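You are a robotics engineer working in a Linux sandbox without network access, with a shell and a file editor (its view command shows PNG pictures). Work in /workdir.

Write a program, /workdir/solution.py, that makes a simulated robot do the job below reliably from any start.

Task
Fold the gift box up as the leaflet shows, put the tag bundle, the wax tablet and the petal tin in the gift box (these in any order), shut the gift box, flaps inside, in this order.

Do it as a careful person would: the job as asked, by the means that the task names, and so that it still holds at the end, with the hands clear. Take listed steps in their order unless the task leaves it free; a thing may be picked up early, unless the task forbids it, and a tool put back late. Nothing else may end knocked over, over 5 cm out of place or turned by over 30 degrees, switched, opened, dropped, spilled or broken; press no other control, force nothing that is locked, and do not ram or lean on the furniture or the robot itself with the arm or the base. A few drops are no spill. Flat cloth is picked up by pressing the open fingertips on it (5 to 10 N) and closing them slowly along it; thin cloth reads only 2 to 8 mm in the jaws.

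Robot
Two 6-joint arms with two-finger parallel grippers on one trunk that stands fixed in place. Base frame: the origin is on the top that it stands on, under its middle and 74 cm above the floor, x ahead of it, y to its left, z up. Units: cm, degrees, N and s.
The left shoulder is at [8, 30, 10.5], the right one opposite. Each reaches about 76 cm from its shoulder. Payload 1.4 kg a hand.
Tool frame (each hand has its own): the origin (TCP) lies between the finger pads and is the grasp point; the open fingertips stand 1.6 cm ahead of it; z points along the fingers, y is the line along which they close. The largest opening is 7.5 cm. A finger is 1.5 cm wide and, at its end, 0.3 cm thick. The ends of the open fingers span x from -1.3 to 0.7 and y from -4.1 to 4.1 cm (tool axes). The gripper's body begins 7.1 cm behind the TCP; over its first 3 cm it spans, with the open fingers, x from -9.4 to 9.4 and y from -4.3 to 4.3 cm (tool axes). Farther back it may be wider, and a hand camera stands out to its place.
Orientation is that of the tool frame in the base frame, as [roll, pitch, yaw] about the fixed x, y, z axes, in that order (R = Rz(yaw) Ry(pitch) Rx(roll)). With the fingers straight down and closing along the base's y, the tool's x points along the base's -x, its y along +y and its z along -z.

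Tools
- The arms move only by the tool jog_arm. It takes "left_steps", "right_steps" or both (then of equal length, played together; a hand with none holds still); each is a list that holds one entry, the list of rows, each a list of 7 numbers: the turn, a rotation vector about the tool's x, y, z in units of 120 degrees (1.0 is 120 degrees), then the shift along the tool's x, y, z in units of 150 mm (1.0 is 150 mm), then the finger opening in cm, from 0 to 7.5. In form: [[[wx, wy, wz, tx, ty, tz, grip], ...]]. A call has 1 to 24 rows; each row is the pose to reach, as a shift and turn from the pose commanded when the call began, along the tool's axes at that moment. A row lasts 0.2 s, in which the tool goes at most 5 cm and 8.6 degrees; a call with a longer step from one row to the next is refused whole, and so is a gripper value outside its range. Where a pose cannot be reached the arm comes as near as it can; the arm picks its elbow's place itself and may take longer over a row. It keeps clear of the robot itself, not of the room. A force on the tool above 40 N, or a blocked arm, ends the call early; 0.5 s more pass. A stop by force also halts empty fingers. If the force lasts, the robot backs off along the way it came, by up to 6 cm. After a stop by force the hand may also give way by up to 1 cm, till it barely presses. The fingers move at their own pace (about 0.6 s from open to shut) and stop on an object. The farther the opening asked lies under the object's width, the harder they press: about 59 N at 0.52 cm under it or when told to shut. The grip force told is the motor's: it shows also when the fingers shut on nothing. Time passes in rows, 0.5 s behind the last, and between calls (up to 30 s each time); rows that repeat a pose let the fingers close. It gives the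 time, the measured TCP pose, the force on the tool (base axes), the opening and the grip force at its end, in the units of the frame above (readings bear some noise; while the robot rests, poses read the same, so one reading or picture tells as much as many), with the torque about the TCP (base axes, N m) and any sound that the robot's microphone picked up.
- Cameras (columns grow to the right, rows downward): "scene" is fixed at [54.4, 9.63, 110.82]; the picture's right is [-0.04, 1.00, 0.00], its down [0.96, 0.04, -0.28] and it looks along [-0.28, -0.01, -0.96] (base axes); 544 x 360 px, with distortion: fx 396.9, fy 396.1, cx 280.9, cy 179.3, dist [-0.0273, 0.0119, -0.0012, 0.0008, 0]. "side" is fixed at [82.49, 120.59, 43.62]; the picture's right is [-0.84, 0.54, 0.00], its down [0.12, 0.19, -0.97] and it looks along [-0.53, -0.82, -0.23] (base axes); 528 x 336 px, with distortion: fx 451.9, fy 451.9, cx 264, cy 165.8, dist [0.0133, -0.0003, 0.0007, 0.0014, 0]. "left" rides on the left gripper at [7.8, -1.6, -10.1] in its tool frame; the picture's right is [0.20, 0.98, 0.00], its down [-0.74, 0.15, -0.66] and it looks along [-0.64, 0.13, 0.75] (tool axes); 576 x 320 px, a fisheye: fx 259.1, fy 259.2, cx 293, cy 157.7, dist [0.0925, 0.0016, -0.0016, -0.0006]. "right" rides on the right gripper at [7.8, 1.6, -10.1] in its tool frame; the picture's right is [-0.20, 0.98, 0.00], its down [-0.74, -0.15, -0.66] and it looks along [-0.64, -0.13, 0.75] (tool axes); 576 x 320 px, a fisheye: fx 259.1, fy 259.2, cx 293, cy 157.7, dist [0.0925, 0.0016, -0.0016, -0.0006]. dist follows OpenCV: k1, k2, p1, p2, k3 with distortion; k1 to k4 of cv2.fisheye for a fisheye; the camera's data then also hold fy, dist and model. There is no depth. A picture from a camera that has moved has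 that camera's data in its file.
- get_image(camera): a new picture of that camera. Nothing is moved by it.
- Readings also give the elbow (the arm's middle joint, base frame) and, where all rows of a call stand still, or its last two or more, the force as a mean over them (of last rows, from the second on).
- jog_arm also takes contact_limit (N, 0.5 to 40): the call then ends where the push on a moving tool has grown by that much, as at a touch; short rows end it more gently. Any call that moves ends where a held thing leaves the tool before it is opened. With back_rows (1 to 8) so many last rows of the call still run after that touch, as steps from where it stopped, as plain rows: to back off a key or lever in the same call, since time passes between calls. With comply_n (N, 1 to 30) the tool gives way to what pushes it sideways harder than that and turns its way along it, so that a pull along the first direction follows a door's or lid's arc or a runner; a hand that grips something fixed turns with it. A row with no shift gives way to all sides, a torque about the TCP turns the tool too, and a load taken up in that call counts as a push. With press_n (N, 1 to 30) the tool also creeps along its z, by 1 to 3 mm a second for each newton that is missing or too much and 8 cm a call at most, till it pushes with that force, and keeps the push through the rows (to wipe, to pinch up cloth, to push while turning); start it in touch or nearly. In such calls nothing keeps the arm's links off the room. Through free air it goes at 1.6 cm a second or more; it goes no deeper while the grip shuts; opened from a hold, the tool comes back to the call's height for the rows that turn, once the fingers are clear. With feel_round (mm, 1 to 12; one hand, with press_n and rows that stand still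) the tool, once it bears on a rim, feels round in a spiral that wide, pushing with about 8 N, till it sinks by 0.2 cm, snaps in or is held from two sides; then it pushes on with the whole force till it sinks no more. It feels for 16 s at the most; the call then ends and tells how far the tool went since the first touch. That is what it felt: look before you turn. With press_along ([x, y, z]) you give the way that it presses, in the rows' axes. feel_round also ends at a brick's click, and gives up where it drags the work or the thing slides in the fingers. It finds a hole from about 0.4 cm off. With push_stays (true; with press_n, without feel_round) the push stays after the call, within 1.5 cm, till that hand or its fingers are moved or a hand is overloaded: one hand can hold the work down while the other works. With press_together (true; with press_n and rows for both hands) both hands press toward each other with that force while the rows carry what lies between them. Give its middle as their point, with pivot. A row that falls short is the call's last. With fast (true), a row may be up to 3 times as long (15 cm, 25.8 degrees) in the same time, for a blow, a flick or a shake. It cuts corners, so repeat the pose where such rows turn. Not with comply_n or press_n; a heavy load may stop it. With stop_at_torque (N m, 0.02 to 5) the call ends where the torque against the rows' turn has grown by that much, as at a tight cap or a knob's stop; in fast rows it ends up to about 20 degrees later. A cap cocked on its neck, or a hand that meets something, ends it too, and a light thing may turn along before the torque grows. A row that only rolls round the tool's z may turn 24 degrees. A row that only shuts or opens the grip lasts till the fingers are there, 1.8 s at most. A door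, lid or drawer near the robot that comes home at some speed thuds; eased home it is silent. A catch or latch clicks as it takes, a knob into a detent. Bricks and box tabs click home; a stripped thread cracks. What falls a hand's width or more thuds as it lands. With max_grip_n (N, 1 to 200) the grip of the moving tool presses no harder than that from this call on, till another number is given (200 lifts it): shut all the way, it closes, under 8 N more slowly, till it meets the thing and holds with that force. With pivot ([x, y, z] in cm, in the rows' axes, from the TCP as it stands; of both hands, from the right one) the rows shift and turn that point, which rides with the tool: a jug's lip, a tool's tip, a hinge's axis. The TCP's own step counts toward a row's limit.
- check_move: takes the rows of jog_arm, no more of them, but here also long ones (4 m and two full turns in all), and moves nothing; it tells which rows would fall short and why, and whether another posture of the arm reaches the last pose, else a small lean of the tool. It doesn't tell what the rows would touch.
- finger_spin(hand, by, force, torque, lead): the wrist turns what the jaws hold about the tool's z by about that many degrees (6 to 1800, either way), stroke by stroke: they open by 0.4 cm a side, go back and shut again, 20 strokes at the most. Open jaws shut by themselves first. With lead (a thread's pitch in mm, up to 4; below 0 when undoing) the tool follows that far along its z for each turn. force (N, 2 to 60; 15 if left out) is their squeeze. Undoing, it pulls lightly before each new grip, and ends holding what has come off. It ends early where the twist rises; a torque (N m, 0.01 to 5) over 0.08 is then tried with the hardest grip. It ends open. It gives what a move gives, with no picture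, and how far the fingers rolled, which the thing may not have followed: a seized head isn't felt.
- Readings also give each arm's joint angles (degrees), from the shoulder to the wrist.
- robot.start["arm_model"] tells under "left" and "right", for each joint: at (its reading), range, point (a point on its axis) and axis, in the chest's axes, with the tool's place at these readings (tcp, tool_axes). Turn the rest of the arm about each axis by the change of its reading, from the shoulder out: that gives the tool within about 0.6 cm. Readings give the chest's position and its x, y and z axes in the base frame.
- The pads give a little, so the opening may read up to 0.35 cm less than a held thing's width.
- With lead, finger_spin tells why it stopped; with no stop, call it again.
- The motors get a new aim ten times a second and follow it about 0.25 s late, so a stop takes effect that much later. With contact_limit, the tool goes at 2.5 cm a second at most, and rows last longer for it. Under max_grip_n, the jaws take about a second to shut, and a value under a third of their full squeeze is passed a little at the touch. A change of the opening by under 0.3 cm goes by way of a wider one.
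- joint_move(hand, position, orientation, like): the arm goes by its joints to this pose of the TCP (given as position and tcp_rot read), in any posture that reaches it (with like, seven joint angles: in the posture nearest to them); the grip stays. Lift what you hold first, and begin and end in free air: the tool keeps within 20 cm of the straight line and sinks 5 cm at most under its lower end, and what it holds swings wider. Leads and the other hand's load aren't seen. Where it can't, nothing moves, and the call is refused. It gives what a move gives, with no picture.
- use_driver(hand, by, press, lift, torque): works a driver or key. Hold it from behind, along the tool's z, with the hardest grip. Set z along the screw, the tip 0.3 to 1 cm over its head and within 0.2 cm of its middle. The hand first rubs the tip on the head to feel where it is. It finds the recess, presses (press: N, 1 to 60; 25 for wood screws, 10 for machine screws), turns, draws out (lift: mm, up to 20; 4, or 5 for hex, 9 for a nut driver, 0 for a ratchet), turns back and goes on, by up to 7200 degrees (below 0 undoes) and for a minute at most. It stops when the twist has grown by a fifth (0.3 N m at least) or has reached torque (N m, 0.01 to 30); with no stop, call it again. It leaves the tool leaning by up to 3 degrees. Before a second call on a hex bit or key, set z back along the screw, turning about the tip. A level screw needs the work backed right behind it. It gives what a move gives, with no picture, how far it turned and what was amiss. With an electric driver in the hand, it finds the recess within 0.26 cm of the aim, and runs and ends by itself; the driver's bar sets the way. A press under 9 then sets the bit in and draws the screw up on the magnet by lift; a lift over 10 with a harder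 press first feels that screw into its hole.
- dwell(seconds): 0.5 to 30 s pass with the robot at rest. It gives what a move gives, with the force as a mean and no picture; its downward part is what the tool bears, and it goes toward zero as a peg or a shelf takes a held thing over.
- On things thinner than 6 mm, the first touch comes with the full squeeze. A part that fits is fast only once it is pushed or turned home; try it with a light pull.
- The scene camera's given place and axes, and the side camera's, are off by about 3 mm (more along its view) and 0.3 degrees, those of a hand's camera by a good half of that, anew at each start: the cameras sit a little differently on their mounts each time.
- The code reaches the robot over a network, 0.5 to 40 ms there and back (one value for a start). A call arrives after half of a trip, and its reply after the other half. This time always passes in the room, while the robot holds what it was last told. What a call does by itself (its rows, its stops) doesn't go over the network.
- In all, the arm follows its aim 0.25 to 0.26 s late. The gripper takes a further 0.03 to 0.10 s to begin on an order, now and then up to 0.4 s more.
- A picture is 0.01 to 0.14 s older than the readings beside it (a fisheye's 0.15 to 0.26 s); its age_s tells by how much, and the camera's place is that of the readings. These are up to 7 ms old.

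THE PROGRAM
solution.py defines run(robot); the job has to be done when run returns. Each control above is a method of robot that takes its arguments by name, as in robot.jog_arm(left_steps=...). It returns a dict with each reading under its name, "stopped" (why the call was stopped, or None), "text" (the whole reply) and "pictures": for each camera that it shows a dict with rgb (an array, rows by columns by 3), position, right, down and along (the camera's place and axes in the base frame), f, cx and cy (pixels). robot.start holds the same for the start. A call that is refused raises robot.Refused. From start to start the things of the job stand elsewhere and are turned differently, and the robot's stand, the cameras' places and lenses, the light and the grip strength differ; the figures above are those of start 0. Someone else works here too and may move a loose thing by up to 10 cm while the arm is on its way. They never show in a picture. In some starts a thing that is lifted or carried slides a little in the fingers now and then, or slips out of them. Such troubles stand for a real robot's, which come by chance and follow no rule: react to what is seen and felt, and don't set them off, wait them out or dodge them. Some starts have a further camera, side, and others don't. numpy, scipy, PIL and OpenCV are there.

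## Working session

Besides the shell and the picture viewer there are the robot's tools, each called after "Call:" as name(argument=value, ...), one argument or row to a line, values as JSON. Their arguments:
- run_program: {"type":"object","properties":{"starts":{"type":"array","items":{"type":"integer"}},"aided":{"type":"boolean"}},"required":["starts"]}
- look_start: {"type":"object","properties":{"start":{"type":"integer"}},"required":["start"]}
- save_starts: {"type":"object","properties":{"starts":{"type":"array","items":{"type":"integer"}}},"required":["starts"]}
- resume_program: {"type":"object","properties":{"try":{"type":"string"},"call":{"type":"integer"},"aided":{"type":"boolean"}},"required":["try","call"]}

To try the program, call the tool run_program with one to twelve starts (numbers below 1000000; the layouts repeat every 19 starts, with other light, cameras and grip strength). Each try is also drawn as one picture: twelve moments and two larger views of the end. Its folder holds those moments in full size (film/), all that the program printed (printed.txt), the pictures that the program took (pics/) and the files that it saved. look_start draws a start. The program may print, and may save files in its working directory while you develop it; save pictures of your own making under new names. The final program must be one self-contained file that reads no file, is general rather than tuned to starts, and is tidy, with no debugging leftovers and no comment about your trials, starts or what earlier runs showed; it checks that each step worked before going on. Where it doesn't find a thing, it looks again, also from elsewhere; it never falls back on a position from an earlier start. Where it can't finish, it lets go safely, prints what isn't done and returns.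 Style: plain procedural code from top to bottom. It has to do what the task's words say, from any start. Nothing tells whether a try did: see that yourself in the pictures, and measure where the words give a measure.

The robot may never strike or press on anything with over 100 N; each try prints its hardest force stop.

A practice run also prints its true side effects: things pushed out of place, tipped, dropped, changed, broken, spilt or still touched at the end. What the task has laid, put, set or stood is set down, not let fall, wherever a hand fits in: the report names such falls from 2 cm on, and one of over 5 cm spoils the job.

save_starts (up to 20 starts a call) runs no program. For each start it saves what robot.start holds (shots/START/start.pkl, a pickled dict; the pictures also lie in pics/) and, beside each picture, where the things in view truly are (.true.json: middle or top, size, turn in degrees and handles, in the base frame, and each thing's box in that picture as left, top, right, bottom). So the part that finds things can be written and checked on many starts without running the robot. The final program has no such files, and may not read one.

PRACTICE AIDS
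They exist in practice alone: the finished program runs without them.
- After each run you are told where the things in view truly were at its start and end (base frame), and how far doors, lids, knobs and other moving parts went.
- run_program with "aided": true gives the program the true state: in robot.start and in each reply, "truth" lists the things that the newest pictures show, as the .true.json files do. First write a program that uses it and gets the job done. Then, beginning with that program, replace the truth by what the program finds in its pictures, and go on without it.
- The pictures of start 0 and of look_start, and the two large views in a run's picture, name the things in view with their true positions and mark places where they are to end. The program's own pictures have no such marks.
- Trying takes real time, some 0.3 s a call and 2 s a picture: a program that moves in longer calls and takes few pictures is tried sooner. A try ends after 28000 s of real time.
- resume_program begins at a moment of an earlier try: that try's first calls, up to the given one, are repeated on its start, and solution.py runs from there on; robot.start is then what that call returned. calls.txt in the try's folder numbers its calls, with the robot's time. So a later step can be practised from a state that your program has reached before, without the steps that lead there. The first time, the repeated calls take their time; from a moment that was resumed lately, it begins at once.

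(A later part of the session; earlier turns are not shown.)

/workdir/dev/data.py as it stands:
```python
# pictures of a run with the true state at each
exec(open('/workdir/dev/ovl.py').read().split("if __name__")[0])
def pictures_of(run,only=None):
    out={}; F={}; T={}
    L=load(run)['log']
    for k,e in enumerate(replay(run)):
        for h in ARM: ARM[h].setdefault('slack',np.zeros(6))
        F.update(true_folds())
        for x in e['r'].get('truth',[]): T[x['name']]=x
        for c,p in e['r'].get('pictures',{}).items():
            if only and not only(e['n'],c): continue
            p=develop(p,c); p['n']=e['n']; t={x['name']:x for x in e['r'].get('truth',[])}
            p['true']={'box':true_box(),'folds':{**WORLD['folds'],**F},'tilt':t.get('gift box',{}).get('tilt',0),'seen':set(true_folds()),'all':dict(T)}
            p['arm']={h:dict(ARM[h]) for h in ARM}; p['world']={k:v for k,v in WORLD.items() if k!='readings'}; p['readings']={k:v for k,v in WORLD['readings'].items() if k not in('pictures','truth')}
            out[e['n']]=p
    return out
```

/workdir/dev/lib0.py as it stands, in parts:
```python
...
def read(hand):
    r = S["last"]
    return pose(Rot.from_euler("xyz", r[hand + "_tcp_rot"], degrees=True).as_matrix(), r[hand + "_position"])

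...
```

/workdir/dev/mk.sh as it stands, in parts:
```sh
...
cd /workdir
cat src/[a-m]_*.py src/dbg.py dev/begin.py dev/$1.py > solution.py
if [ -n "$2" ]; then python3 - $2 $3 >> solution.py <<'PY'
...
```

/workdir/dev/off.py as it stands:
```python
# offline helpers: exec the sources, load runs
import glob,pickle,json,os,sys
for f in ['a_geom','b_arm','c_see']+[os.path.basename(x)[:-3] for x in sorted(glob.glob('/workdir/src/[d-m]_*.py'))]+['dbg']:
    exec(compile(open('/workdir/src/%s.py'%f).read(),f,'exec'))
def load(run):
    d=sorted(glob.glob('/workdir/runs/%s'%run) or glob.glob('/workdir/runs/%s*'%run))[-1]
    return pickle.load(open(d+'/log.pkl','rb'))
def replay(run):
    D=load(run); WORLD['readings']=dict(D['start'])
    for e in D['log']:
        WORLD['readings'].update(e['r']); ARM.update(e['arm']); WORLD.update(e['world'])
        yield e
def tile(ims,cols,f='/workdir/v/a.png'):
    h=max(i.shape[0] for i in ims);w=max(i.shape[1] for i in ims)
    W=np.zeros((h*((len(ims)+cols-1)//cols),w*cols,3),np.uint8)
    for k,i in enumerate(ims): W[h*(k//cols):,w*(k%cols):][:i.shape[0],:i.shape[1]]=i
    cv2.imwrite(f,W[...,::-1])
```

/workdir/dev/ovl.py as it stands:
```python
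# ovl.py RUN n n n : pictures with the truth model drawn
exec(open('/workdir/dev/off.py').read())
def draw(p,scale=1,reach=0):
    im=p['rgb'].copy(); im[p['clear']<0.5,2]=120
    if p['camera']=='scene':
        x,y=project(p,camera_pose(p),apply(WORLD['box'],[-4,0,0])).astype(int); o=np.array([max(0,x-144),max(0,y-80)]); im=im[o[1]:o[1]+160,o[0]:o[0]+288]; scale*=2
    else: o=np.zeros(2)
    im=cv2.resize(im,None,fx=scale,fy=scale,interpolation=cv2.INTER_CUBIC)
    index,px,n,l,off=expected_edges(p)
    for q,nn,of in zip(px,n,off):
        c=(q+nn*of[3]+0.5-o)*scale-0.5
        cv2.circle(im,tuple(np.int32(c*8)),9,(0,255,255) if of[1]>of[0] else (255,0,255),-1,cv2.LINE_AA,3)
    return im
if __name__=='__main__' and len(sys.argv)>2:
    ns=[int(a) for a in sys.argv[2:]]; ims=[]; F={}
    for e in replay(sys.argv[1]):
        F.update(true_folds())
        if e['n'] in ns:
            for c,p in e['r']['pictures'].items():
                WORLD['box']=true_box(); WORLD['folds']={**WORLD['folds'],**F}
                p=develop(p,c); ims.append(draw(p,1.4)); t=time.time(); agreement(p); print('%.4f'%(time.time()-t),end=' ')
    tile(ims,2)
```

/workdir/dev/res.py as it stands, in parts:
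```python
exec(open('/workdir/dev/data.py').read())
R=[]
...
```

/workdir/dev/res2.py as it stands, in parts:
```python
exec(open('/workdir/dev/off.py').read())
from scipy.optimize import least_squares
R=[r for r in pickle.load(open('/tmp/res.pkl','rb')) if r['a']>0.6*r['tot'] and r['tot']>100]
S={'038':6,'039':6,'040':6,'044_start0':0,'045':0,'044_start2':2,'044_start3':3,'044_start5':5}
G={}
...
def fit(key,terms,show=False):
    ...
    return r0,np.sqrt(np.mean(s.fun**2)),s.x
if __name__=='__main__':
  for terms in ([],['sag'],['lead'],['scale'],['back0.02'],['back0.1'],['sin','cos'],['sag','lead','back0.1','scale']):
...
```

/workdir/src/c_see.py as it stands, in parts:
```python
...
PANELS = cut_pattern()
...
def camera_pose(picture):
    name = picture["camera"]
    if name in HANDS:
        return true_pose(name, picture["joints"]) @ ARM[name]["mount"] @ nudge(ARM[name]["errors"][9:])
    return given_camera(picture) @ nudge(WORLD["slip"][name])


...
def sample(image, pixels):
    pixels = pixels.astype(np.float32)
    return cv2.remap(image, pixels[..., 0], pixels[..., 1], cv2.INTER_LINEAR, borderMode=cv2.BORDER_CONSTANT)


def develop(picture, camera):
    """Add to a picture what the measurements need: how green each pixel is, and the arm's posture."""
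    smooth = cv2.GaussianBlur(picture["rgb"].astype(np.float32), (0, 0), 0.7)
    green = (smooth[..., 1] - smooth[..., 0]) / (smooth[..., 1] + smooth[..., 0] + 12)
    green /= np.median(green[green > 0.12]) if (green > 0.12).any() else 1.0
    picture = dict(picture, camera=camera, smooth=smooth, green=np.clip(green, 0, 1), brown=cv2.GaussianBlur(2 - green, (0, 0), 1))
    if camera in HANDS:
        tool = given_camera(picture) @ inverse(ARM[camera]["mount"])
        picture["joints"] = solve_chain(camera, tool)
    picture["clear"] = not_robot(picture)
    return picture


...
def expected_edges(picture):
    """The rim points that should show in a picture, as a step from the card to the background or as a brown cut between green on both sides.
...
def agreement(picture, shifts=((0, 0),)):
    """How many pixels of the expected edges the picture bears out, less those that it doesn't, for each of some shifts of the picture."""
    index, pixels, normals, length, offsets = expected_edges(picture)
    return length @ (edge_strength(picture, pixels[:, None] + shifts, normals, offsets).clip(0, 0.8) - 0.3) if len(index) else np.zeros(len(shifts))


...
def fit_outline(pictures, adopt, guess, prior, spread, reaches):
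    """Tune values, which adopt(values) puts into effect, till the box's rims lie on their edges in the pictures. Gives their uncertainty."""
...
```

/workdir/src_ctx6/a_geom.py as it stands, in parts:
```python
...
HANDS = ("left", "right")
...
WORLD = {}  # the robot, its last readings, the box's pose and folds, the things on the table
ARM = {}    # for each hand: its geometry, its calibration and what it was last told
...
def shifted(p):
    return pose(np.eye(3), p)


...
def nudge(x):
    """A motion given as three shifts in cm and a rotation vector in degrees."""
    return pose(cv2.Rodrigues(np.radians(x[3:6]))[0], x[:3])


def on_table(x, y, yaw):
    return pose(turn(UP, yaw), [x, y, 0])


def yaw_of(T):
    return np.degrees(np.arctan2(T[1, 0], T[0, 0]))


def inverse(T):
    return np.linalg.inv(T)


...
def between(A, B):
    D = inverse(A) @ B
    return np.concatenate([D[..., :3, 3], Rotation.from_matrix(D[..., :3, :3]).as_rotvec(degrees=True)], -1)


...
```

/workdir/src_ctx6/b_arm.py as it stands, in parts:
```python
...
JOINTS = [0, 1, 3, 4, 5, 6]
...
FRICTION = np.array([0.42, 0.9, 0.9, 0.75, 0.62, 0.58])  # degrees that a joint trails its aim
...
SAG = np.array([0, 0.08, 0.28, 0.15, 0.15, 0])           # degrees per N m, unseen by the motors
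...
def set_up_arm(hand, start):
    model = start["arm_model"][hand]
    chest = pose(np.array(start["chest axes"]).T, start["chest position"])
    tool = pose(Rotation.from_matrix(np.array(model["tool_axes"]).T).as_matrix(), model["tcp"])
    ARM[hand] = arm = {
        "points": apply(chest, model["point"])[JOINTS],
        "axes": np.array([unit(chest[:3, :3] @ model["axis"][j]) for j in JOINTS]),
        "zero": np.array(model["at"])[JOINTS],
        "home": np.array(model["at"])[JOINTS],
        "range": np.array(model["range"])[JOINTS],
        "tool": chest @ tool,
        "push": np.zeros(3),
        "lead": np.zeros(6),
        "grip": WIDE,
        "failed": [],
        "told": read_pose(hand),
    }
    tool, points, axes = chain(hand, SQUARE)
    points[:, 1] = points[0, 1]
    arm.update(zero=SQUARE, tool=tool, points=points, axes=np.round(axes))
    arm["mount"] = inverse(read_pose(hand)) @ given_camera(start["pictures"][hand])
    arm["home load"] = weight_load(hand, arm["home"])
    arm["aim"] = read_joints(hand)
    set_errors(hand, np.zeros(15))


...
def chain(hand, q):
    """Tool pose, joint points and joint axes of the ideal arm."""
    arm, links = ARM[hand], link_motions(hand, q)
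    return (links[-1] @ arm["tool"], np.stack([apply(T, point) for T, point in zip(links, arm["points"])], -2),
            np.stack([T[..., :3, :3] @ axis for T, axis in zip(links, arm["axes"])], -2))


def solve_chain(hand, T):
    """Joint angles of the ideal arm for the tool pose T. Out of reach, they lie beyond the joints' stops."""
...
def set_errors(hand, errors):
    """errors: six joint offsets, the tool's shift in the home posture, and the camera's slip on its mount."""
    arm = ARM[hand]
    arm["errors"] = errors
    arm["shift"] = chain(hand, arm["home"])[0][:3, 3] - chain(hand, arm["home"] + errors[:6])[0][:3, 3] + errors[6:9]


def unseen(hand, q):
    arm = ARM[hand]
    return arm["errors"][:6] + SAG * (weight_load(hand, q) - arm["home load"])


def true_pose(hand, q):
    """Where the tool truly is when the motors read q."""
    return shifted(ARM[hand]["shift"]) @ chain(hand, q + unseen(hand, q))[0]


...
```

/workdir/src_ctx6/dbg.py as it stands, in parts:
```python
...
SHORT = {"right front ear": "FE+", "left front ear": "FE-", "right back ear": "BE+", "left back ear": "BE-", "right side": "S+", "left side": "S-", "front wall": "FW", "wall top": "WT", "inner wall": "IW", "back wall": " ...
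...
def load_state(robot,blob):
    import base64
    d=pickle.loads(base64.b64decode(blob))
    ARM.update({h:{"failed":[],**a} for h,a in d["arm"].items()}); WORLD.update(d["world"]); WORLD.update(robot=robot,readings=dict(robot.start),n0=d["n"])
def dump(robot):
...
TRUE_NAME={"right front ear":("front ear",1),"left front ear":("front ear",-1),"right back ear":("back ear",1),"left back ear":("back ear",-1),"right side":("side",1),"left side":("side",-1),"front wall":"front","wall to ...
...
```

```bash
cd /workdir && cat > /tmp/r3.py <<'E'
exec(open('/workdir/dev/res2.py').read().split("if __name__")[0])
key=(0,'left'); h='left'
r0,r1,x=fit(key,['lead']); print(x)
for r in G[key]:
    set_errors(h,x[:15]); q=r['q']+x[15:21]*r['lead']/FRICTION
    f=lambda dq:np.r_[r['L']@between(r['C'],shifted(ARM[h]['shift'])@chain(h,q+unseen(h,q)+dq)[0]@ARM[h]['mount']@nudge(x[9:15])),dq/0.6]
    s=least_squares(f,np.zeros(6)); print(r['run'],r['n'],r['q'].round().astype(int),r['load'][1:],'dq',s.x.round(1),'%.0f'%np.linalg.norm(f(np.zeros(6))))
E
python3 /tmp/r3.py
```

```text
[-0.03  0.34  1.18 -7.47  0.47  1.23  0.12  0.15 -0.33 -0.09 -0.26  0.42  0.1   0.09  0.11 -0.18 -0.1  -0.13  0.   -0.1  -0.14]
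044_start0 7 [ 31 -54 140  61  59 -94] [-1.17  5.77  0.96  0.24  0.02] dq [-0.5 -0.5 -0.4  0.1 -1.   1. ] 14
044_start0 9 [ 61  -6 121  46  71 -88] [4.78 5.64 0.66 0.16 0.01] dq [ 0.   0.3 -0.3  0.1  0.2  0.5] 4
044_start0 11 [132 -33 138  64 131 -72] [ 0.8   5.51  0.44 -0.4   0.01] dq [-0.   0.3  0.7  0.2 -0.8  0.5] 14
044_start0 15 [ 88   6 110  62 122  30] [ 6.04  5.17  0.21 -0.3   0.01] dq [-0.  -0.1  0.4  0.8  0.1 -0.1] 12
044_start0 18 [ 25  -2 117  69  53  71] [ 4.74  5.03  0.05  0.37 -0.  ] dq [-0.2 -0.4  0.2 -0.1 -0.1  0.3] 4
044_start0 20 [ 86 -56 157  34 107  95] [-0.84  6.27  1.2  -0.11 -0.02] dq [ 0.6 -0.1  0.3  0.6 -0.   0.4] 10
044_start0 43 [ 64 -13 129  51 107  37] [ 3.51  5.43  0.48 -0.15  0.  ] dq [-0.1  0.2 -0.1  0.2  0.  -0.1] 4
044_start0 50 [ 36   9 109  43  96  11] [ 6.86  5.55  0.64 -0.05  0.  ] dq [ 0.1  0.5  0.1  0.2  0.3 -0.3] 11
044_start0 57 [ 2 30 89 65 46  1] [ 9.2   4.93  0.04  0.41 -0.02] dq [-0.1  0.1  0.1 -0.   0.   0.1] 2
044_start0 65 [ 7 29 89 62 46  8] [ 9.19  5.07  0.14  0.41 -0.02] dq [-0.1 -0.3 -0.1  0.1 -0.2  0.2] 5
044_start0 73 [ 53  12 102  51 111  -3] [ 7.32  5.47  0.5  -0.21  0.01] dq [ 0.1  0.1 -0.1 -0.1  0.2  0. ] 2
044_start0 81 [ 53  13 102  51 110  -2] [ 7.37  5.48  0.5  -0.2   0.01] dq [ 0.3  0.5  0.2 -0.1  0.5  0. ] 8
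044_start0 87 [24 30 76 64 91 23] [ 9.75  5.49  0.42  0.   -0.  ] dq [-0.3 -0.8  0.1  0.6 -0.5 -0.7] 11
044_start0 99 [ 27  31  74  70  73 -55] [ 9.77  5.36  0.29  0.16 -0.  ] dq [ 0.2 -0.7 -0.4  0.2  0.3  0.4] 11
044_start0 107 [  48    0  114   68   86 -112] [ 5.14  5.12  0.13  0.01 -0.  ] dq [ 0.3  0.3 -0.4 -0.  -0.3  1.1] 8
044_start0 119 [ 46  16  94  72  86 -54] [ 7.51  5.13  0.09  0.02 -0.  ] dq [ 0.2  0.1 -0.9  0.3  0.3  0.5] 9
044_start0 127 [ 67  -7 122  43  87  -5] [ 4.63  5.67  0.7   0.02 -0.  ] dq [ 0.  -0.2  0.1  0.2  0.3  0.1] 5
044_start0 139 [ 67  -8 123  42  88  -5] [ 4.58  5.69  0.72  0.02 -0.  ] dq [ 0.1  0.6  0.7 -0.6  0.6  0.6] 14
044_start0 147 [ 39 -28 146  30  78  63] [ 1.81  5.86  0.95  0.13 -0.02] dq [-0.   0.2  0.  -0.3  0.1  0.2] 3
044_start0 155 [ 40 -28 146  30  78  63] [ 1.81  5.87  0.95  0.13 -0.02] dq [-0.1  0.2 -0.1 -0.2 -0.1  0.1] 2
044_start0 167 [ 40 -28 146  29  78  65] [ 1.86  5.89  0.97  0.13 -0.02] dq [ 0.5  0.9  0.7 -1.2  0.4  0.6] 12
044_start0 173 [ 4 55 54 72 31  5] [12.17  5.19  0.14  0.51 -0.02] dq [-0.2  0.   0.3  0.3 -0.6 -0.1] 4
044_start0 186 [ 4 55 54 72 31  5] [12.19  5.17  0.12  0.51 -0.02] dq [ 0.  -0.4 -0.   0.2 -0.2 -0.4] 6
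044_start0 194 [ 33   5 111  42  87  37] [ 6.41  5.65  0.7   0.05 -0.01] dq [-0.2 -0.2 -0.4  0.6 -0.6 -0.1] 6
044_start0 210 [ 33   5 111  41  86  37] [ 6.47  5.67  0.72  0.06 -0.01] dq [-0.   0.5  0.2 -0.1 -0.1  0.1] 9
044_start0 217 [ 61  13 110  37 122 -34] [ 7.34  5.43  0.63 -0.31  0.02] dq [ 0.2  0.2 -0.1  0.1  0.2 -0.1] 3
044_start0 231 [ 71   7 115  29 140 -33] [ 6.58  5.58  0.77 -0.41  0.02] dq [ 0.2  0.7 -0.1 -0.6  0.5 -0.5] 5
044_start0 239 [ 35   8 108  42  86  38] [ 6.86  5.69  0.73  0.05 -0.01] dq [-0.  -0.6  0.2 -0.1  0.  -0.3] 6
045 218 [ 64  12 114  35 123 -61] [ 7.04  5.29  0.6  -0.33  0.01] dq [ 0.2  0.   0.2 -0.3  0.1 -0.4] 4
045 248 [ 63  14 113  37 122 -61] [ 7.24  5.23  0.55 -0.32  0.01] dq [ 0.4  0.6  0.4 -0.7  0.4  0.2] 9
045 255 [ 33  36  63  70  65 -56] [10.49  5.49  0.43  0.22 -0.  ] dq [ 0.  -0.4 -0.1 -0.1  0.   0.2] 5
045 263 [ 33  37  64  70  65 -57] [10.6   5.47  0.41  0.23 -0.  ] dq [ 0.   0.   0.2 -0.2  0.2  0.3] 3
045 269 [ 57 -58 149  54 110 106] [-1.31  5.96  1.02 -0.15 -0.02] dq [ 0.5 -1.2  0.4 -0.   0.4 -0.1] 7
045 278 [ 61 -61 146  59 112 102] [-1.62  5.84  1.01 -0.16 -0.02] dq [ 1.4 -2.1  0.8 -0.4  0.6 -0.1] 17
045 286 [ 59 -61 152  50 114  92] [-1.45  6.03  1.09 -0.17 -0.02] dq [-0.6 -0.7  0.4  0.3  1.3 -0.1] 15
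045 295 [ 65 -63 150  56 118  97] [-1.74  5.89  1.05 -0.2  -0.02] dq [ 0.9 -1.4  0.4 -0.6  0.5 -0.1] 15
045 302 [ 61 -63 154  50 116  92] [-1.6   6.02  1.09 -0.18 -0.02] dq [-0.9 -0.3 -0.   0.3  1.3 -0.2] 17
045 311 [ 66 -65 151  56 120  97] [-1.86  5.88  1.05 -0.21 -0.02] dq [ 1.1 -1.8  0.4 -0.7  0.7 -0.4] 18
045 319 [ 66 -71 160  50 121 101] [-2.1   6.    1.11 -0.21 -0.02] dq [ 0.9 -1.4  0.2 -0.7  1.  -0.9] 17
```

```bash
cd /workdir && python3 - <<'E'
s=open('src/b_arm.py').read()
s=s.replace('''        "lead": np.zeros(6),
''','''        "lead": np.zeros(6),
        "slack": np.zeros(6),
''')
s=s.replace('return arm["errors"][:6] + SAG','return arm["errors"][:6] + arm["slack"] + SAG')
s=s.replace('''"range": np.array(model["range"])[JOINTS],''','''"range": np.maximum(np.array(model["range"])[JOINTS], [[-360], [-70], [-360], [-360], [-360], [-360]]),''')
open('src/b_arm.py','w').write(s)
s=open('src/c_see.py').read()
s=s.replace('true_pose(name, picture["joints"])','true_pose(name, picture["joints"] + picture["slack"] - ARM[name]["slack"])')
s=s.replace('''        picture["joints"] = solve_chain(camera, tool)
''','''        picture.update(joints=solve_chain(camera, tool) - 0.18 * ARM[camera]["lead"] / FRICTION, slack=np.zeros(6))
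''')
open('src/c_see.py','w').write(s)
s=open('src/dbg.py').read()
s=s.replace('{"failed":[],**a}','{"failed":[],"slack":np.zeros(6),**a}')
open('src/dbg.py','w').write(s)
s=open('dev/off.py').read()
s=s.replace("ARM.update(e['arm'])","ARM.update({h:{'slack':np.zeros(6),'failed':[],**a} for h,a in e['arm'].items()})")
open('dev/off.py','w').write(s)
E
cat > src/e_track.py <<'E'


# ---------------------------------------------------------------- keeping track of the box

FOLDS = list(PANELS)[1:]


def fit_box(pictures, prior, spread, reaches):
    """Fit the box's pose and folds, and the slack in the joints at each hand's picture. Gives the uncertainty of the pose and folds."""
    by_hand = [picture for picture in pictures if picture["camera"] in HANDS]

    def adopt(x):
        WORLD.update(box=on_table(*x[:3]), folds=dict(zip(FOLDS, x[3:])))
        for picture, slack in zip(by_hand, x[len(prior):].reshape(-1, 6)):
            picture["slack"] = slack

    slacks = np.ravel([picture["slack"] for picture in by_hand])
    return fit_outline(pictures, adopt, np.r_[box_values(), slacks], np.r_[prior, 0 * slacks], np.r_[spread, 0 * slacks + 0.5], reaches)[:len(prior)]


def box_values():
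    return np.r_[WORLD["box"][:2, 3], yaw_of(WORLD["box"]), [WORLD["folds"][name] for name in FOLDS]]


def scan_folds(pictures, loose, expected):
    """Try each loose fold at all its angles, alone and with the next one undoing it, and keep what the pictures bear out best."""
    def merit(folds):
        WORLD["folds"] = folds
        return sum(agreement(picture)[0] * (1 if picture["camera"] in HANDS else 2) for picture in pictures) \
            - sum(abs(folds[name] - expected[name]) for name in loose) / 8

    moves = [{name: 1} for name in loose] + [{name: 1, after: -1} for name, after in zip(loose, loose[1:])]
    for move in moves * min(2, len(moves)):
        now = WORLD["folds"]
        tries = [{**now, **{name: now[name] + change * move[name] for name in move}} for change in range(-144, 145, 3)]
        WORLD["folds"] = max([now] + [folds for folds in tries if all(-8 < folds[name] < 125 for name in move)], key=merit)


def track_box(pictures, loose):
    bent, expected, prior = [name for name in loose if name in FOLDS], WORLD["folds"], box_values()
    spread = np.r_[np.array([0.4, 0.4, 1.5]) * (4 if "box" in loose else 1), [30 if name in bent else 0.7 + 3 * (expected[name] > 8) for name in FOLDS]]
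    fit_box(pictures, prior, np.minimum(spread, 8), (24, 16, 10, 6))
    scan_folds(pictures, bent, expected)
    return fit_box(pictures, prior, spread, (8, 5, 3, 3))
E
cat > dev/trk.py <<'E'
exec(open('/workdir/dev/data.py').read())
NAME={v:SHORT[k] for k,v in TRUE_NAME.items()}
def cached(run):
    f='/tmp/pics_%s.pkl'%run
    return pictures_of(run)
def evaluate(run,verbose=False,want=(),last=9999):
    P=cached(run); obs=load(run)['obs']; state=None; E=[]; ims=[]
    for o in obs:
        pics=[P[n] for n in o['pics']]; p=pics[-1]
        if p['n']>last: break
        ARM.update(p['arm']); WORLD.update(p['world']); WORLD['readings']=p['readings']
        WORLD.update(o['world'])
        if state:
            if 'box' not in o['loose']: WORLD['box']=state[0]
            WORLD['folds']={**state[1],**{k:o['world']['folds'][k] for k in o['loose'] if k in FOLDS}}
            if list(o['loose'])==['lid','flap']: WORLD['folds']['back']=90
        t=time.time(); sd=track_box(pics,o['loose']); t=time.time()-t
        state=(WORLD['box'],WORLD['folds'])
        seen=set().union(*[q['true']['seen'] for q in pics]); tf=p['true']['folds']; D=inverse(p['true']['box'])@WORLD['box']
        err={k:WORLD['folds'][k]-tf[k] for k in seen}
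        E.append((D[0,3],D[1,3],yaw_of(D),err))
        ag=[agreement(q)[0]/(0.5*expected_edges(q)[3].sum()+1) for q in pics]
        bad={k:v for k,v in err.items() if abs(v)>(6 if k not in('top','inner') else 15)}
        if verbose or bad or np.hypot(*D[:2,3])>0.35 or abs(yaw_of(D))>1 or p['n'] in want:
            print(run,p['n'],[NAME.get(k,k) for k in o['loose']],'box %.2f %.2f %.1f'%E[-1][:3],' '.join('%s %.0f/%.0f±%.0f'%(NAME[k],WORLD['folds'][k],tf[k],sd[3+FOLDS.index(k)]) for k in FOLDS if k in bad or k in o['loose']),'ag',np.array(ag),'tilt',p['true']['tilt'],'%.1fs'%t)
        if p['n'] in want: ims+=[draw(q,1) for q in pics]
    print(run,'box rms',np.sqrt(np.mean([np.square(e[:3]) for e in E],0)),'mean',np.mean([e[:3] for e in E],0),' '.join('%s %.1f'%(NAME[k],np.sqrt(np.mean([e[3][k]**2 for e in E if k in e[3]]))) for k in FOLDS if any(k in e[3] for e in E)))
    if ims: tile(ims,3)
if __name__=='__main__':
    a=sys.argv[1:]
    if a and a[-1].isdigit() and len(a)>1 and len(a[-1])<4 and not a[-1].startswith('0'): evaluate(a[0],want=[int(x) for x in a[1:]],last=max(int(x) for x in a[1:]))
    else:
        for run in a or ['038','039','040','042','044_start0','045','044_start2','044_start3','044_start5']: evaluate(run)
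E
export OMP_NUM_THREADS=1 OPENBLAS_NUM_THREADS=1; (python3 dev/trk.py 039 040 042 045 > /tmp/a.txt 2>&1 &  python3 dev/trk.py 044_start0 044_start2 044_start3 044_start5 > /tmp/b.txt 2>&1; wait); cat /tmp/a.txt /tmp/b.txt | cut -c1-200
```

```text
039 285 ['FW', 'WT', 'IW'] box 0.10 -0.06 -0.1 FW 54/53±1 WT 41/55±6 IW 71/54±6 ag [0.91 0.68 0.91] tilt 0 3.4s
039 289 [] box 0.28 0.08 0.3 IW 69/54±3 ag [0.81 0.58] tilt 0 0.3s
039 324 ['FW', 'WT', 'IW'] box 0.13 0.08 0.3 FW 88/89±1 WT 77/81±17 IW 101/98±30 FE+ 83/90±1 ag [0.97 0.68 0.82] tilt 0 2.3s
039 326 [] box 0.08 -0.04 -0.2 FE+ 83/90±2 ag [0.96] tilt 0 0.2s
039 337 ['BW', 'LID'] box 0.05 -0.22 -0.7 BW 42/42±2 LID 1/-0±3 FE+ 83/90±2 ag [0.9 0.9] tilt 0 1.0s
039 339 [] box 0.09 -0.07 -0.4 FE+ 83/90±4 ag [0.69] tilt 0 0.2s
039 347 ['box'] box -0.03 0.09 0.1 FE+ 83/90±3 ag [0.92 0.82] tilt 0 0.2s
039 351 [] box -0.02 0.17 -0.2 FE+ 83/90±4 ag [0.85 0.46] tilt 0 0.3s
039 366 ['W+'] box 0.07 0.09 -0.0 FE+ 83/90±3 W+ 85/85±2 ag [0.64 0.31 0.82] tilt 0 0.6s
039 371 [] box 0.09 0.25 0.4 FE+ 83/90±4 ag [0.75 0.87] tilt 0 0.3s
039 386 ['W-'] box 0.03 0.09 0.1 FE+ 83/90±3 W- 89/86±2 ag [0.72 0.87 0.69] tilt 0 0.6s
039 388 [] box 0.08 0.12 -0.0 FE+ 83/90±4 ag [0.88] tilt 0 0.2s
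039 396 ['box'] box -0.03 0.07 -0.2 FE+ 83/90±2 ag [0.91 0.81] tilt 0 0.2s
039 400 [] box 0.08 -0.04 -0.3 FE+ 83/90±4 ag [0.84 0.34] tilt 0 0.3s
039 414 ['FLAP'] box 0.03 0.04 -0.1 FLAP 70/72±1 FE+ 83/90±3 ag [0.83 0.31 0.74] tilt 0 0.6s
039 416 [] box 0.18 0.13 0.6 FE+ 83/90±4 ag [0.4] tilt 0 0.2s
039 498 ['BW', 'LID'] box -19.68 -0.22 13.3 BW 113/26±3 LID 47/1±4 ag [-0.37 -0.18 -0.31] tilt 0 2.0s
039 box rms [3.72 0.12 2.54] mean [-0.63  0.02  0.44] FW 0.9 WT 6.2 IW 4.4 BW 17.4 LID 9.5 FLAP 1.9 S+ 1.9 FE+ 5.6 BE+ 0.6 W+ 1.5 S- 1.6 FE- 4.7 BE- 0.9 W- 1.1
040 417 [] box 0.43 0.14 -0.1  ag [0.29] tilt 0 0.2s
040 503 ['BW', 'LID'] box -0.72 -0.03 -0.7 FW 81/90±3 BW 87/52±3 LID 59/54±4 FLAP 71/12±3 ag [0.64 0.67 0.14] tilt 0 1.7s
040 box rms [0.22 0.09 0.33] mean [ 0.02  0.07 -0.23] FW 2.2 WT 0.5 IW 0.5 BW 9.8 LID 1.4 FLAP 16.3 S+ 1.6 FE+ 2.1 BE+ 0.8 W+ 1.9 S- 1.5 FE- 1.2 BE- 1.0 W- 1.8
042 499 ['LID', 'FLAP'] box -0.39 0.05 -0.4 LID 84/85±2 FLAP 88/91±30 BE- 82/89±4 ag [0.87 0.95] tilt 0 1.1s
042 box rms [0.25 0.09 0.56] mean [-0.22 -0.05 -0.52] FW 0.8 WT 1.2 IW 1.2 BW 2.2 LID 1.1 FLAP 1.9 S+ 0.6 FE+ 0.1 BE+ 5.2 W+ 3.5 S- 2.2 FE- 0.1 BE- 6.5 W- 1.2
045 253 ['FW', 'WT', 'IW'] box 0.30 -0.13 -0.5 FW 86/89±1 WT 61/80±2 IW -3/99±2 FE- 80/90±1 ag [0.53 0.8  0.8 ] tilt 0 2.3s
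045 255 [] box 0.01 0.01 -0.6 WT 61/80±4 IW -3/99±1 FE- 80/90±4 ag [0.72] tilt 0 0.2s
045 265 ['BW', 'LID'] box 0.17 -0.04 -0.5 IW -3/102±1 BW 40/40±2 LID -0/-0±3 FE- 82/90±3 ag [0.69 0.84] tilt 0 1.0s
045 270 [] box 0.15 0.09 -0.3 IW -3/102±1 FE- 82/90±4 ag [0.85 0.66] tilt 0 0.3s
045 283 ['W+'] box 0.16 0.05 -0.0 IW -3/102±1 W+ 3/2±1 FE- 82/90±2 ag [0.89 0.66 0.73] tilt 0 0.6s
045 287 [] box 0.08 -0.02 -0.1 IW -2/102±1 FE- 82/90±4 ag [0.76 0.29] tilt 0 0.3s
045 299 ['W+'] box 0.18 0.10 0.1 IW -3/102±1 W+ 4/0±1 FE- 83/90±2 ag [0.87 0.53 0.75] tilt 0 0.6s
045 303 [] box -0.04 -0.13 0.3 IW -3/102±1 FE- 83/90±4 ag [0.62 0.26] tilt 0 0.3s
045 315 ['W+'] box 0.17 0.09 0.1 FW 96/90±1 IW -3/102±1 FE+ 83/90±2 W+ 2/0±1 FE- 83/90±2 ag [0.61 0.58 0.75] tilt 0 0.6s
045 320 [] box 0.08 0.18 -0.1 IW -2/102±1 ag [0.76 0.52] tilt 0 0.3s
045 333 ['W+'] box 0.17 -0.00 -0.1 IW -2/102±1 FE+ 83/90±2 W+ 2/0±2 ag [-0.47  0.64  0.76] tilt 0 0.6s
045 box rms [0.16 0.09 0.31] mean [ 0.13  0.01 -0.16] FW 3.9 WT 10.4 IW 99.9 BW 1.3 LID 1.4 FLAP 0.1 S+ 1.8 FE+ 5.1 BE+ 0.6 W+ 2.1 S- 2.0 FE- 6.9 BE- 0.5 W- 0.3
044_start0 108 [] box 0.31 0.13 -1.0  ag [0.97 0.9 ] tilt 0 0.3s
044_start0 174 [] box 0.36 -0.00 -0.6  ag [0.79 0.9 ] tilt 0 0.3s
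044_start0 235 ['FW', 'WT', 'IW'] box 0.19 0.18 0.2 FW 51/53±1 WT 56/56±3 IW -1/26±2 ag [0.73 0.47 0.64] tilt 0 2.6s
044_start0 239 [] box 0.09 0.18 -0.2 IW -1/26±1 FE+ 92/83±1 ag [0.83 0.42] tilt 0 0.3s
044_start0 280 ['FW', 'WT', 'IW'] box -25.02 -2.83 71.9 FW 88/37±3 WT 68/18±7 IW 90/85±17 FE+ 92/83±4 BE+ 87/64±2 ag [-0.12 -0.13 -0.58] tilt 35 2.5s
044_start0 285 [] box -17.25 4.92 69.6 FW 88/53±4 WT 68/27±4 BE+ 87/64±4 ag [-0.5  -0.56] tilt 25 0.3s
044_start0 295 [] box 20.96 -1.60 -33.8 FW 88/52±4 WT 68/24±4 IW 90/49±4 FE+ 92/83±4 BE+ 87/65±4 ag [-0.6  -0.54] tilt 21 0.3s
044_start0 box rms [ 7.39  1.18 21.12] mean [-0.69  0.09  4.13] FW 14.4 WT 16.9 IW 13.2 BW 0.9 LID 0.6 FLAP 0.7 S+ 2.2 FE+ 3.7 BE+ 8.2 W+ 0.3 S- 1.4 FE- 1.6 BE- 0.8 W- 0.6
044_start2 122 ['FE+'] box 0.03 0.01 0.3 FE+ 56/81±22 ag [0.83 0.86 0.81] tilt 0 0.7s
044_start2 127 [] box 0.07 0.02 -0.6 FE+ 57/81±3 ag [0.96 0.79] tilt 0 0.3s
044_start2 142 ['BE+'] box 0.10 -0.02 0.1 FE+ 57/81±3 BE+ 87/84±2 ag [0.82 0.76 0.8 ] tilt 0 0.7s
044_start2 161 ['FE-'] box 0.11 -0.08 0.0 FE+ 57/81±4 FE- 82/82±1 ag [0.88 0.81 0.79] tilt 0 0.7s
044_start2 181 ['BE-'] box 0.22 -0.59 -1.3 FE+ 57/81±4 BE- -1/-1±1 ag [0.56 0.89 0.73] tilt 0 0.6s
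044_start2 201 ['BE-'] box 0.15 -0.14 -0.1 FE+ 57/81±4 BE- -0/-1±2 ag [0.61 0.85 0.81] tilt 0 0.6s
044_start2 220 ['BE-'] box 0.14 -0.09 -0.0 FE+ 57/81±4 BE- -0/-1±1 ag [0.58 0.91 0.79] tilt 0 0.6s
044_start2 239 ['BE-'] box 0.16 -0.11 -0.2 FE+ 57/81±4 BE- -0/-1±2 ag [0.52 0.9  0.79] tilt 0 0.6s
044_start2 box rms [0.16 0.15 0.45] mean [ 0.07 -0.07 -0.14] FW 0.3 WT 0.4 IW 0.4 BW 0.7 LID 0.5 FLAP 0.6 S+ 2.3 FE+ 15.6 BE+ 1.1 W+ 0.4 S- 1.0 FE- 1.6 BE- 0.4 W- 1.1
044_start3 127 [] box 0.05 -0.35 -0.3  ag [0.58 0.93] tilt 0 0.3s
044_start3 138 ['S-'] box 0.17 -0.36 -0.5 S- 61/56±1 ag [0.92 0.87 0.91] tilt 0 0.6s
044_start3 box rms [0.14 0.21 0.26] mean [ 0.1  -0.2  -0.19] FW 0.3 WT 0.2 IW 0.2 BW 0.4 LID 0.2 S+ 1.5 FE+ 0.7 BE+ 0.5 W+ 0.4 S- 1.3 FE- 0.2 BE- 0.7 W- 0.2
044_start5 179 ['BE-'] box 0.16 -0.36 -0.6 BE- -1/-1±1 ag [0.72 0.89 0.75] tilt 0 0.6s
044_start5 200 ['BE-'] box 0.18 -0.44 -0.8 BE- -1/-1±1 ag [0.7  0.93 0.74] tilt 0 0.6s
044_start5 box rms [0.17 0.15 0.37] mean [ 0.15 -0.1  -0.27] FW 0.3 WT 0.1 IW 0.2 BW 0.6 LID 0.3 FLAP 0.5 S+ 1.2 FE+ 1.4 BE+ 0.7 W+ 0.2 S- 1.1 FE- 1.1 BE- 0.7 W- 0.3
```

```bash
cd /workdir && export OMP_NUM_THREADS=1 OPENBLAS_NUM_THREADS=1; python3 dev/trk.py 045 253 | head -1; cp v/a.png v/1.png; python3 dev/trk.py 044_start2 122 | head -1; cp v/a.png v/2.png;  python3 dev/trk.py 044_start0 235 | tail -2 | head -1; cp v/a.png v/3.png; python3 -c "
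import cv2,numpy as np
cv2.imwrite('v/a.png',np.vstack([cv2.imread('v/%d.png'%k) for k in (1,2,3)]))"
```

```text
045 253 ['FW', 'WT', 'IW'] box 0.30 -0.13 -0.5 FW 86/89±1 WT 61/80±2 IW -3/99±2 FE- 80/90±1 ag [0.53 0.8  0.8 ] tilt 0 2.5s
044_start2 122 ['FE+'] box 0.03 0.01 0.3 FE+ 56/81±22 ag [0.83 0.86 0.81] tilt 0 0.7s
044_start0 235 ['FW', 'WT', 'IW'] box 0.19 0.18 0.2 FW 51/53±1 WT 56/56±3 IW -1/26±2 ag [0.73 0.47 0.64] tilt 0 2.6s
```

View /workdir/v/a.png

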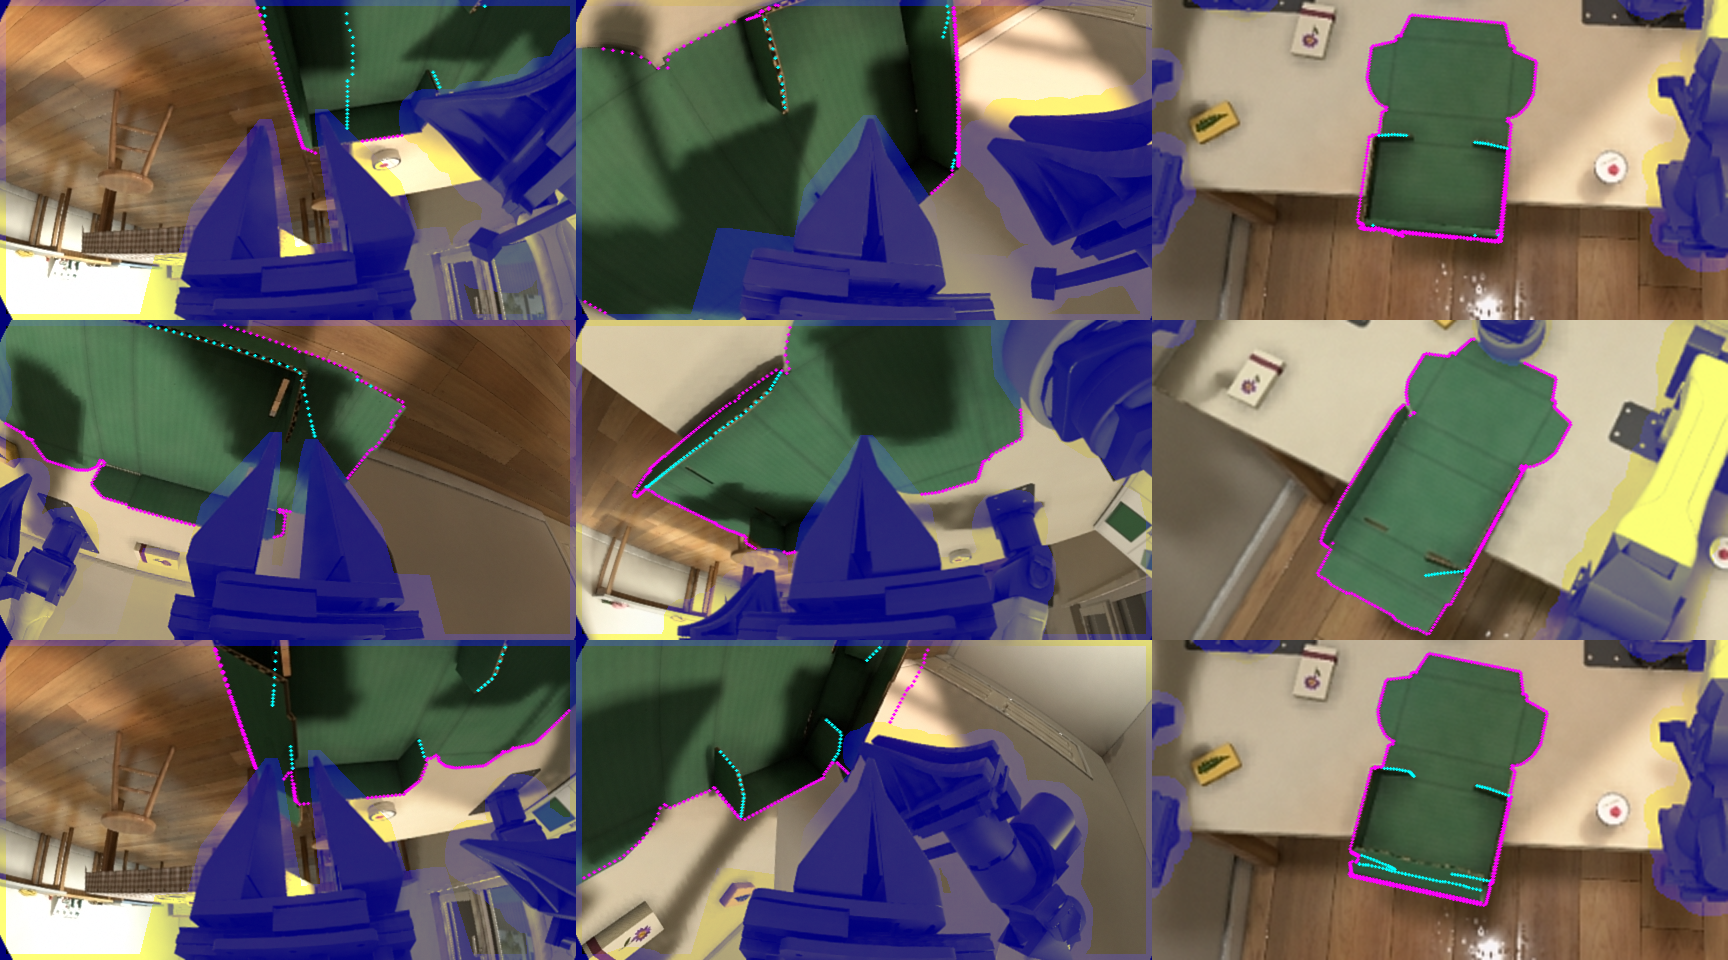

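```bash
cd /workdir && cat > /tmp/ls.py <<'E'
exec(open('/workdir/dev/data.py').read())
R={}
for run in ['039','044_start0','044_start2','044_start5']:
    P=pictures_of(run,lambda n,c:n>70)
    for n,p in P.items():
        if p['true']['tilt']>1: continue
        ARM.update(p['arm']); WORLD['box']=p['true']['box']; WORLD['folds']=p['true']['folds']
        fit_box([p],box_values(),np.r_[.3,.3,.7,[.5]*14],(24,16,10,6,3,3))
        idx,px,nn,l,off=expected_edges(p); k=off[:,1]>off[:,0]
        if k.sum()<3: continue
        px,nn,h=px[k],nn[k],off[k,1]-3; s=p['smooth']
        def norm(g): return g/np.median(g[p['green']>0.8])
        M={'green':p['green'],'raw':2-p['brown']}
        for c in (2,): M['c%d'%c]=cv2.GaussianBlur(norm((s[...,1]-s[...,0])/(s[...,1]+s[...,0]+c)),(0,0),.7)
        b=cv2.GaussianBlur(s,(0,0),2); M['blurlum']=norm((s[...,1]-s[...,0])/(b[...,1]+b[...,0]+4))
        M['blurlum1']=cv2.GaussianBlur(M['blurlum'],(0,0),1)
        M['logD']=np.log(np.maximum(s[...,1]-s[...,0],0)+3)
        for name,m in M.items():
            for d in (3,4.5):
                for sh in (0,-11,11):
                    f=lambda o:sample(m,(px+nn*(o+sh)[:,None])[None])[0]
                    R.setdefault((p['camera']=='scene',name,d,sh==0),[]).extend(np.minimum(f(-h-d),f(h+d))-f(0*h))
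for (sc,name,d,t),v in R.items():
    if t:
        w=R[sc,name,d,False]; th=np.percentile(w,90)
        print('scene' if sc else 'hand',name,d,'true',np.percentile(v,[10,25,50,75]),'false',np.percentile(w,[50,75,90,95]),'hit %.2f'%np.mean(np.array(v)>th))
E
export OMP_NUM_THREADS=1 OPENBLAS_NUM_THREADS=1; python3 /tmp/ls.py
```

```text
hand green 3 true [-0.01  0.27  0.77  0.89] false [-0.01  0.    0.    0.02] hit 0.84
hand green 4.5 true [0.   0.24 0.82 0.94] false [-0.06  0.    0.    0.01] hit 0.84
hand raw 3 true [-0.06  0.26  0.81  1.19] false [-0.06 -0.02  0.01  0.03] hit 0.85
hand raw 4.5 true [-0.05  0.32  0.84  1.28] false [-0.16 -0.04  0.    0.03] hit 0.86
hand c2 3 true [-0.07  0.31  0.9   1.3 ] false [-0.05 -0.01  0.01  0.03] hit 0.85
hand c2 4.5 true [-0.07  0.34  0.93  1.38] false [-0.14 -0.04  0.    0.03] hit 0.86
hand blurlum 3 true [0.01 0.4  0.97 1.33] false [-0.06 -0.02  0.01  0.03] hit 0.90
hand blurlum 4.5 true [0.01 0.42 0.99 1.42] false [-0.13 -0.03  0.01  0.04] hit 0.90
hand blurlum1 3 true [-0.01  0.3   0.79  1.16] false [-0.07 -0.02  0.    0.02] hit 0.89
hand blurlum1 4.5 true [-0.01  0.34  0.84  1.28] false [-0.18 -0.04  0.    0.02] hit 0.89
hand logD 3 true [0.   0.5  1.44 1.73] false [-0.06 -0.01  0.    0.02] hit 0.88
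hand logD 4.5 true [0.   0.46 1.44 1.77] false [-0.14 -0.04  0.    0.01] hit 0.87
scene green 3 true [-0.28  0.01  0.39  0.58] false [-0.01  0.    0.02  0.04] hit 0.74
scene green 4.5 true [-0.12  0.11  0.46  0.62] false [-0.02  0.    0.05  0.09] hit 0.79
scene raw 3 true [-0.31  0.01  0.28  0.43] false [-0.02 -0.    0.02  0.05] hit 0.74
scene raw 4.5 true [-0.28  0.11  0.38  0.51] false [-0.04  0.    0.05  0.1 ] hit 0.79
scene c2 3 true [-0.33  0.02  0.33  0.51] false [-0.02  0.    0.02  0.05] hit 0.74
scene c2 4.5 true [-0.25  0.12  0.42  0.57] false [-0.04  0.    0.05  0.1 ] hit 0.79
scene blurlum 3 true [-0.3   0.03  0.39  0.55] false [-0.02  0.    0.04  0.07] hit 0.74
scene blurlum 4.5 true [-0.23  0.15  0.47  0.62] false [-0.04  0.01  0.06  0.11] hit 0.80
scene blurlum1 3 true [-0.28  0.    0.28  0.4 ] false [-0.03 -0.    0.03  0.06] hit 0.73
scene blurlum1 4.5 true [-0.27  0.11  0.36  0.51] false [-0.04  0.    0.05  0.1 ] hit 0.79
scene logD 3 true [-0.88  0.02  0.53  0.82] false [-0.05 -0.01  0.    0.03] hit 0.76
scene logD 4.5 true [-0.52  0.31  0.69  0.97] false [-0.08 -0.03  0.    0.04] hit 0.84
```

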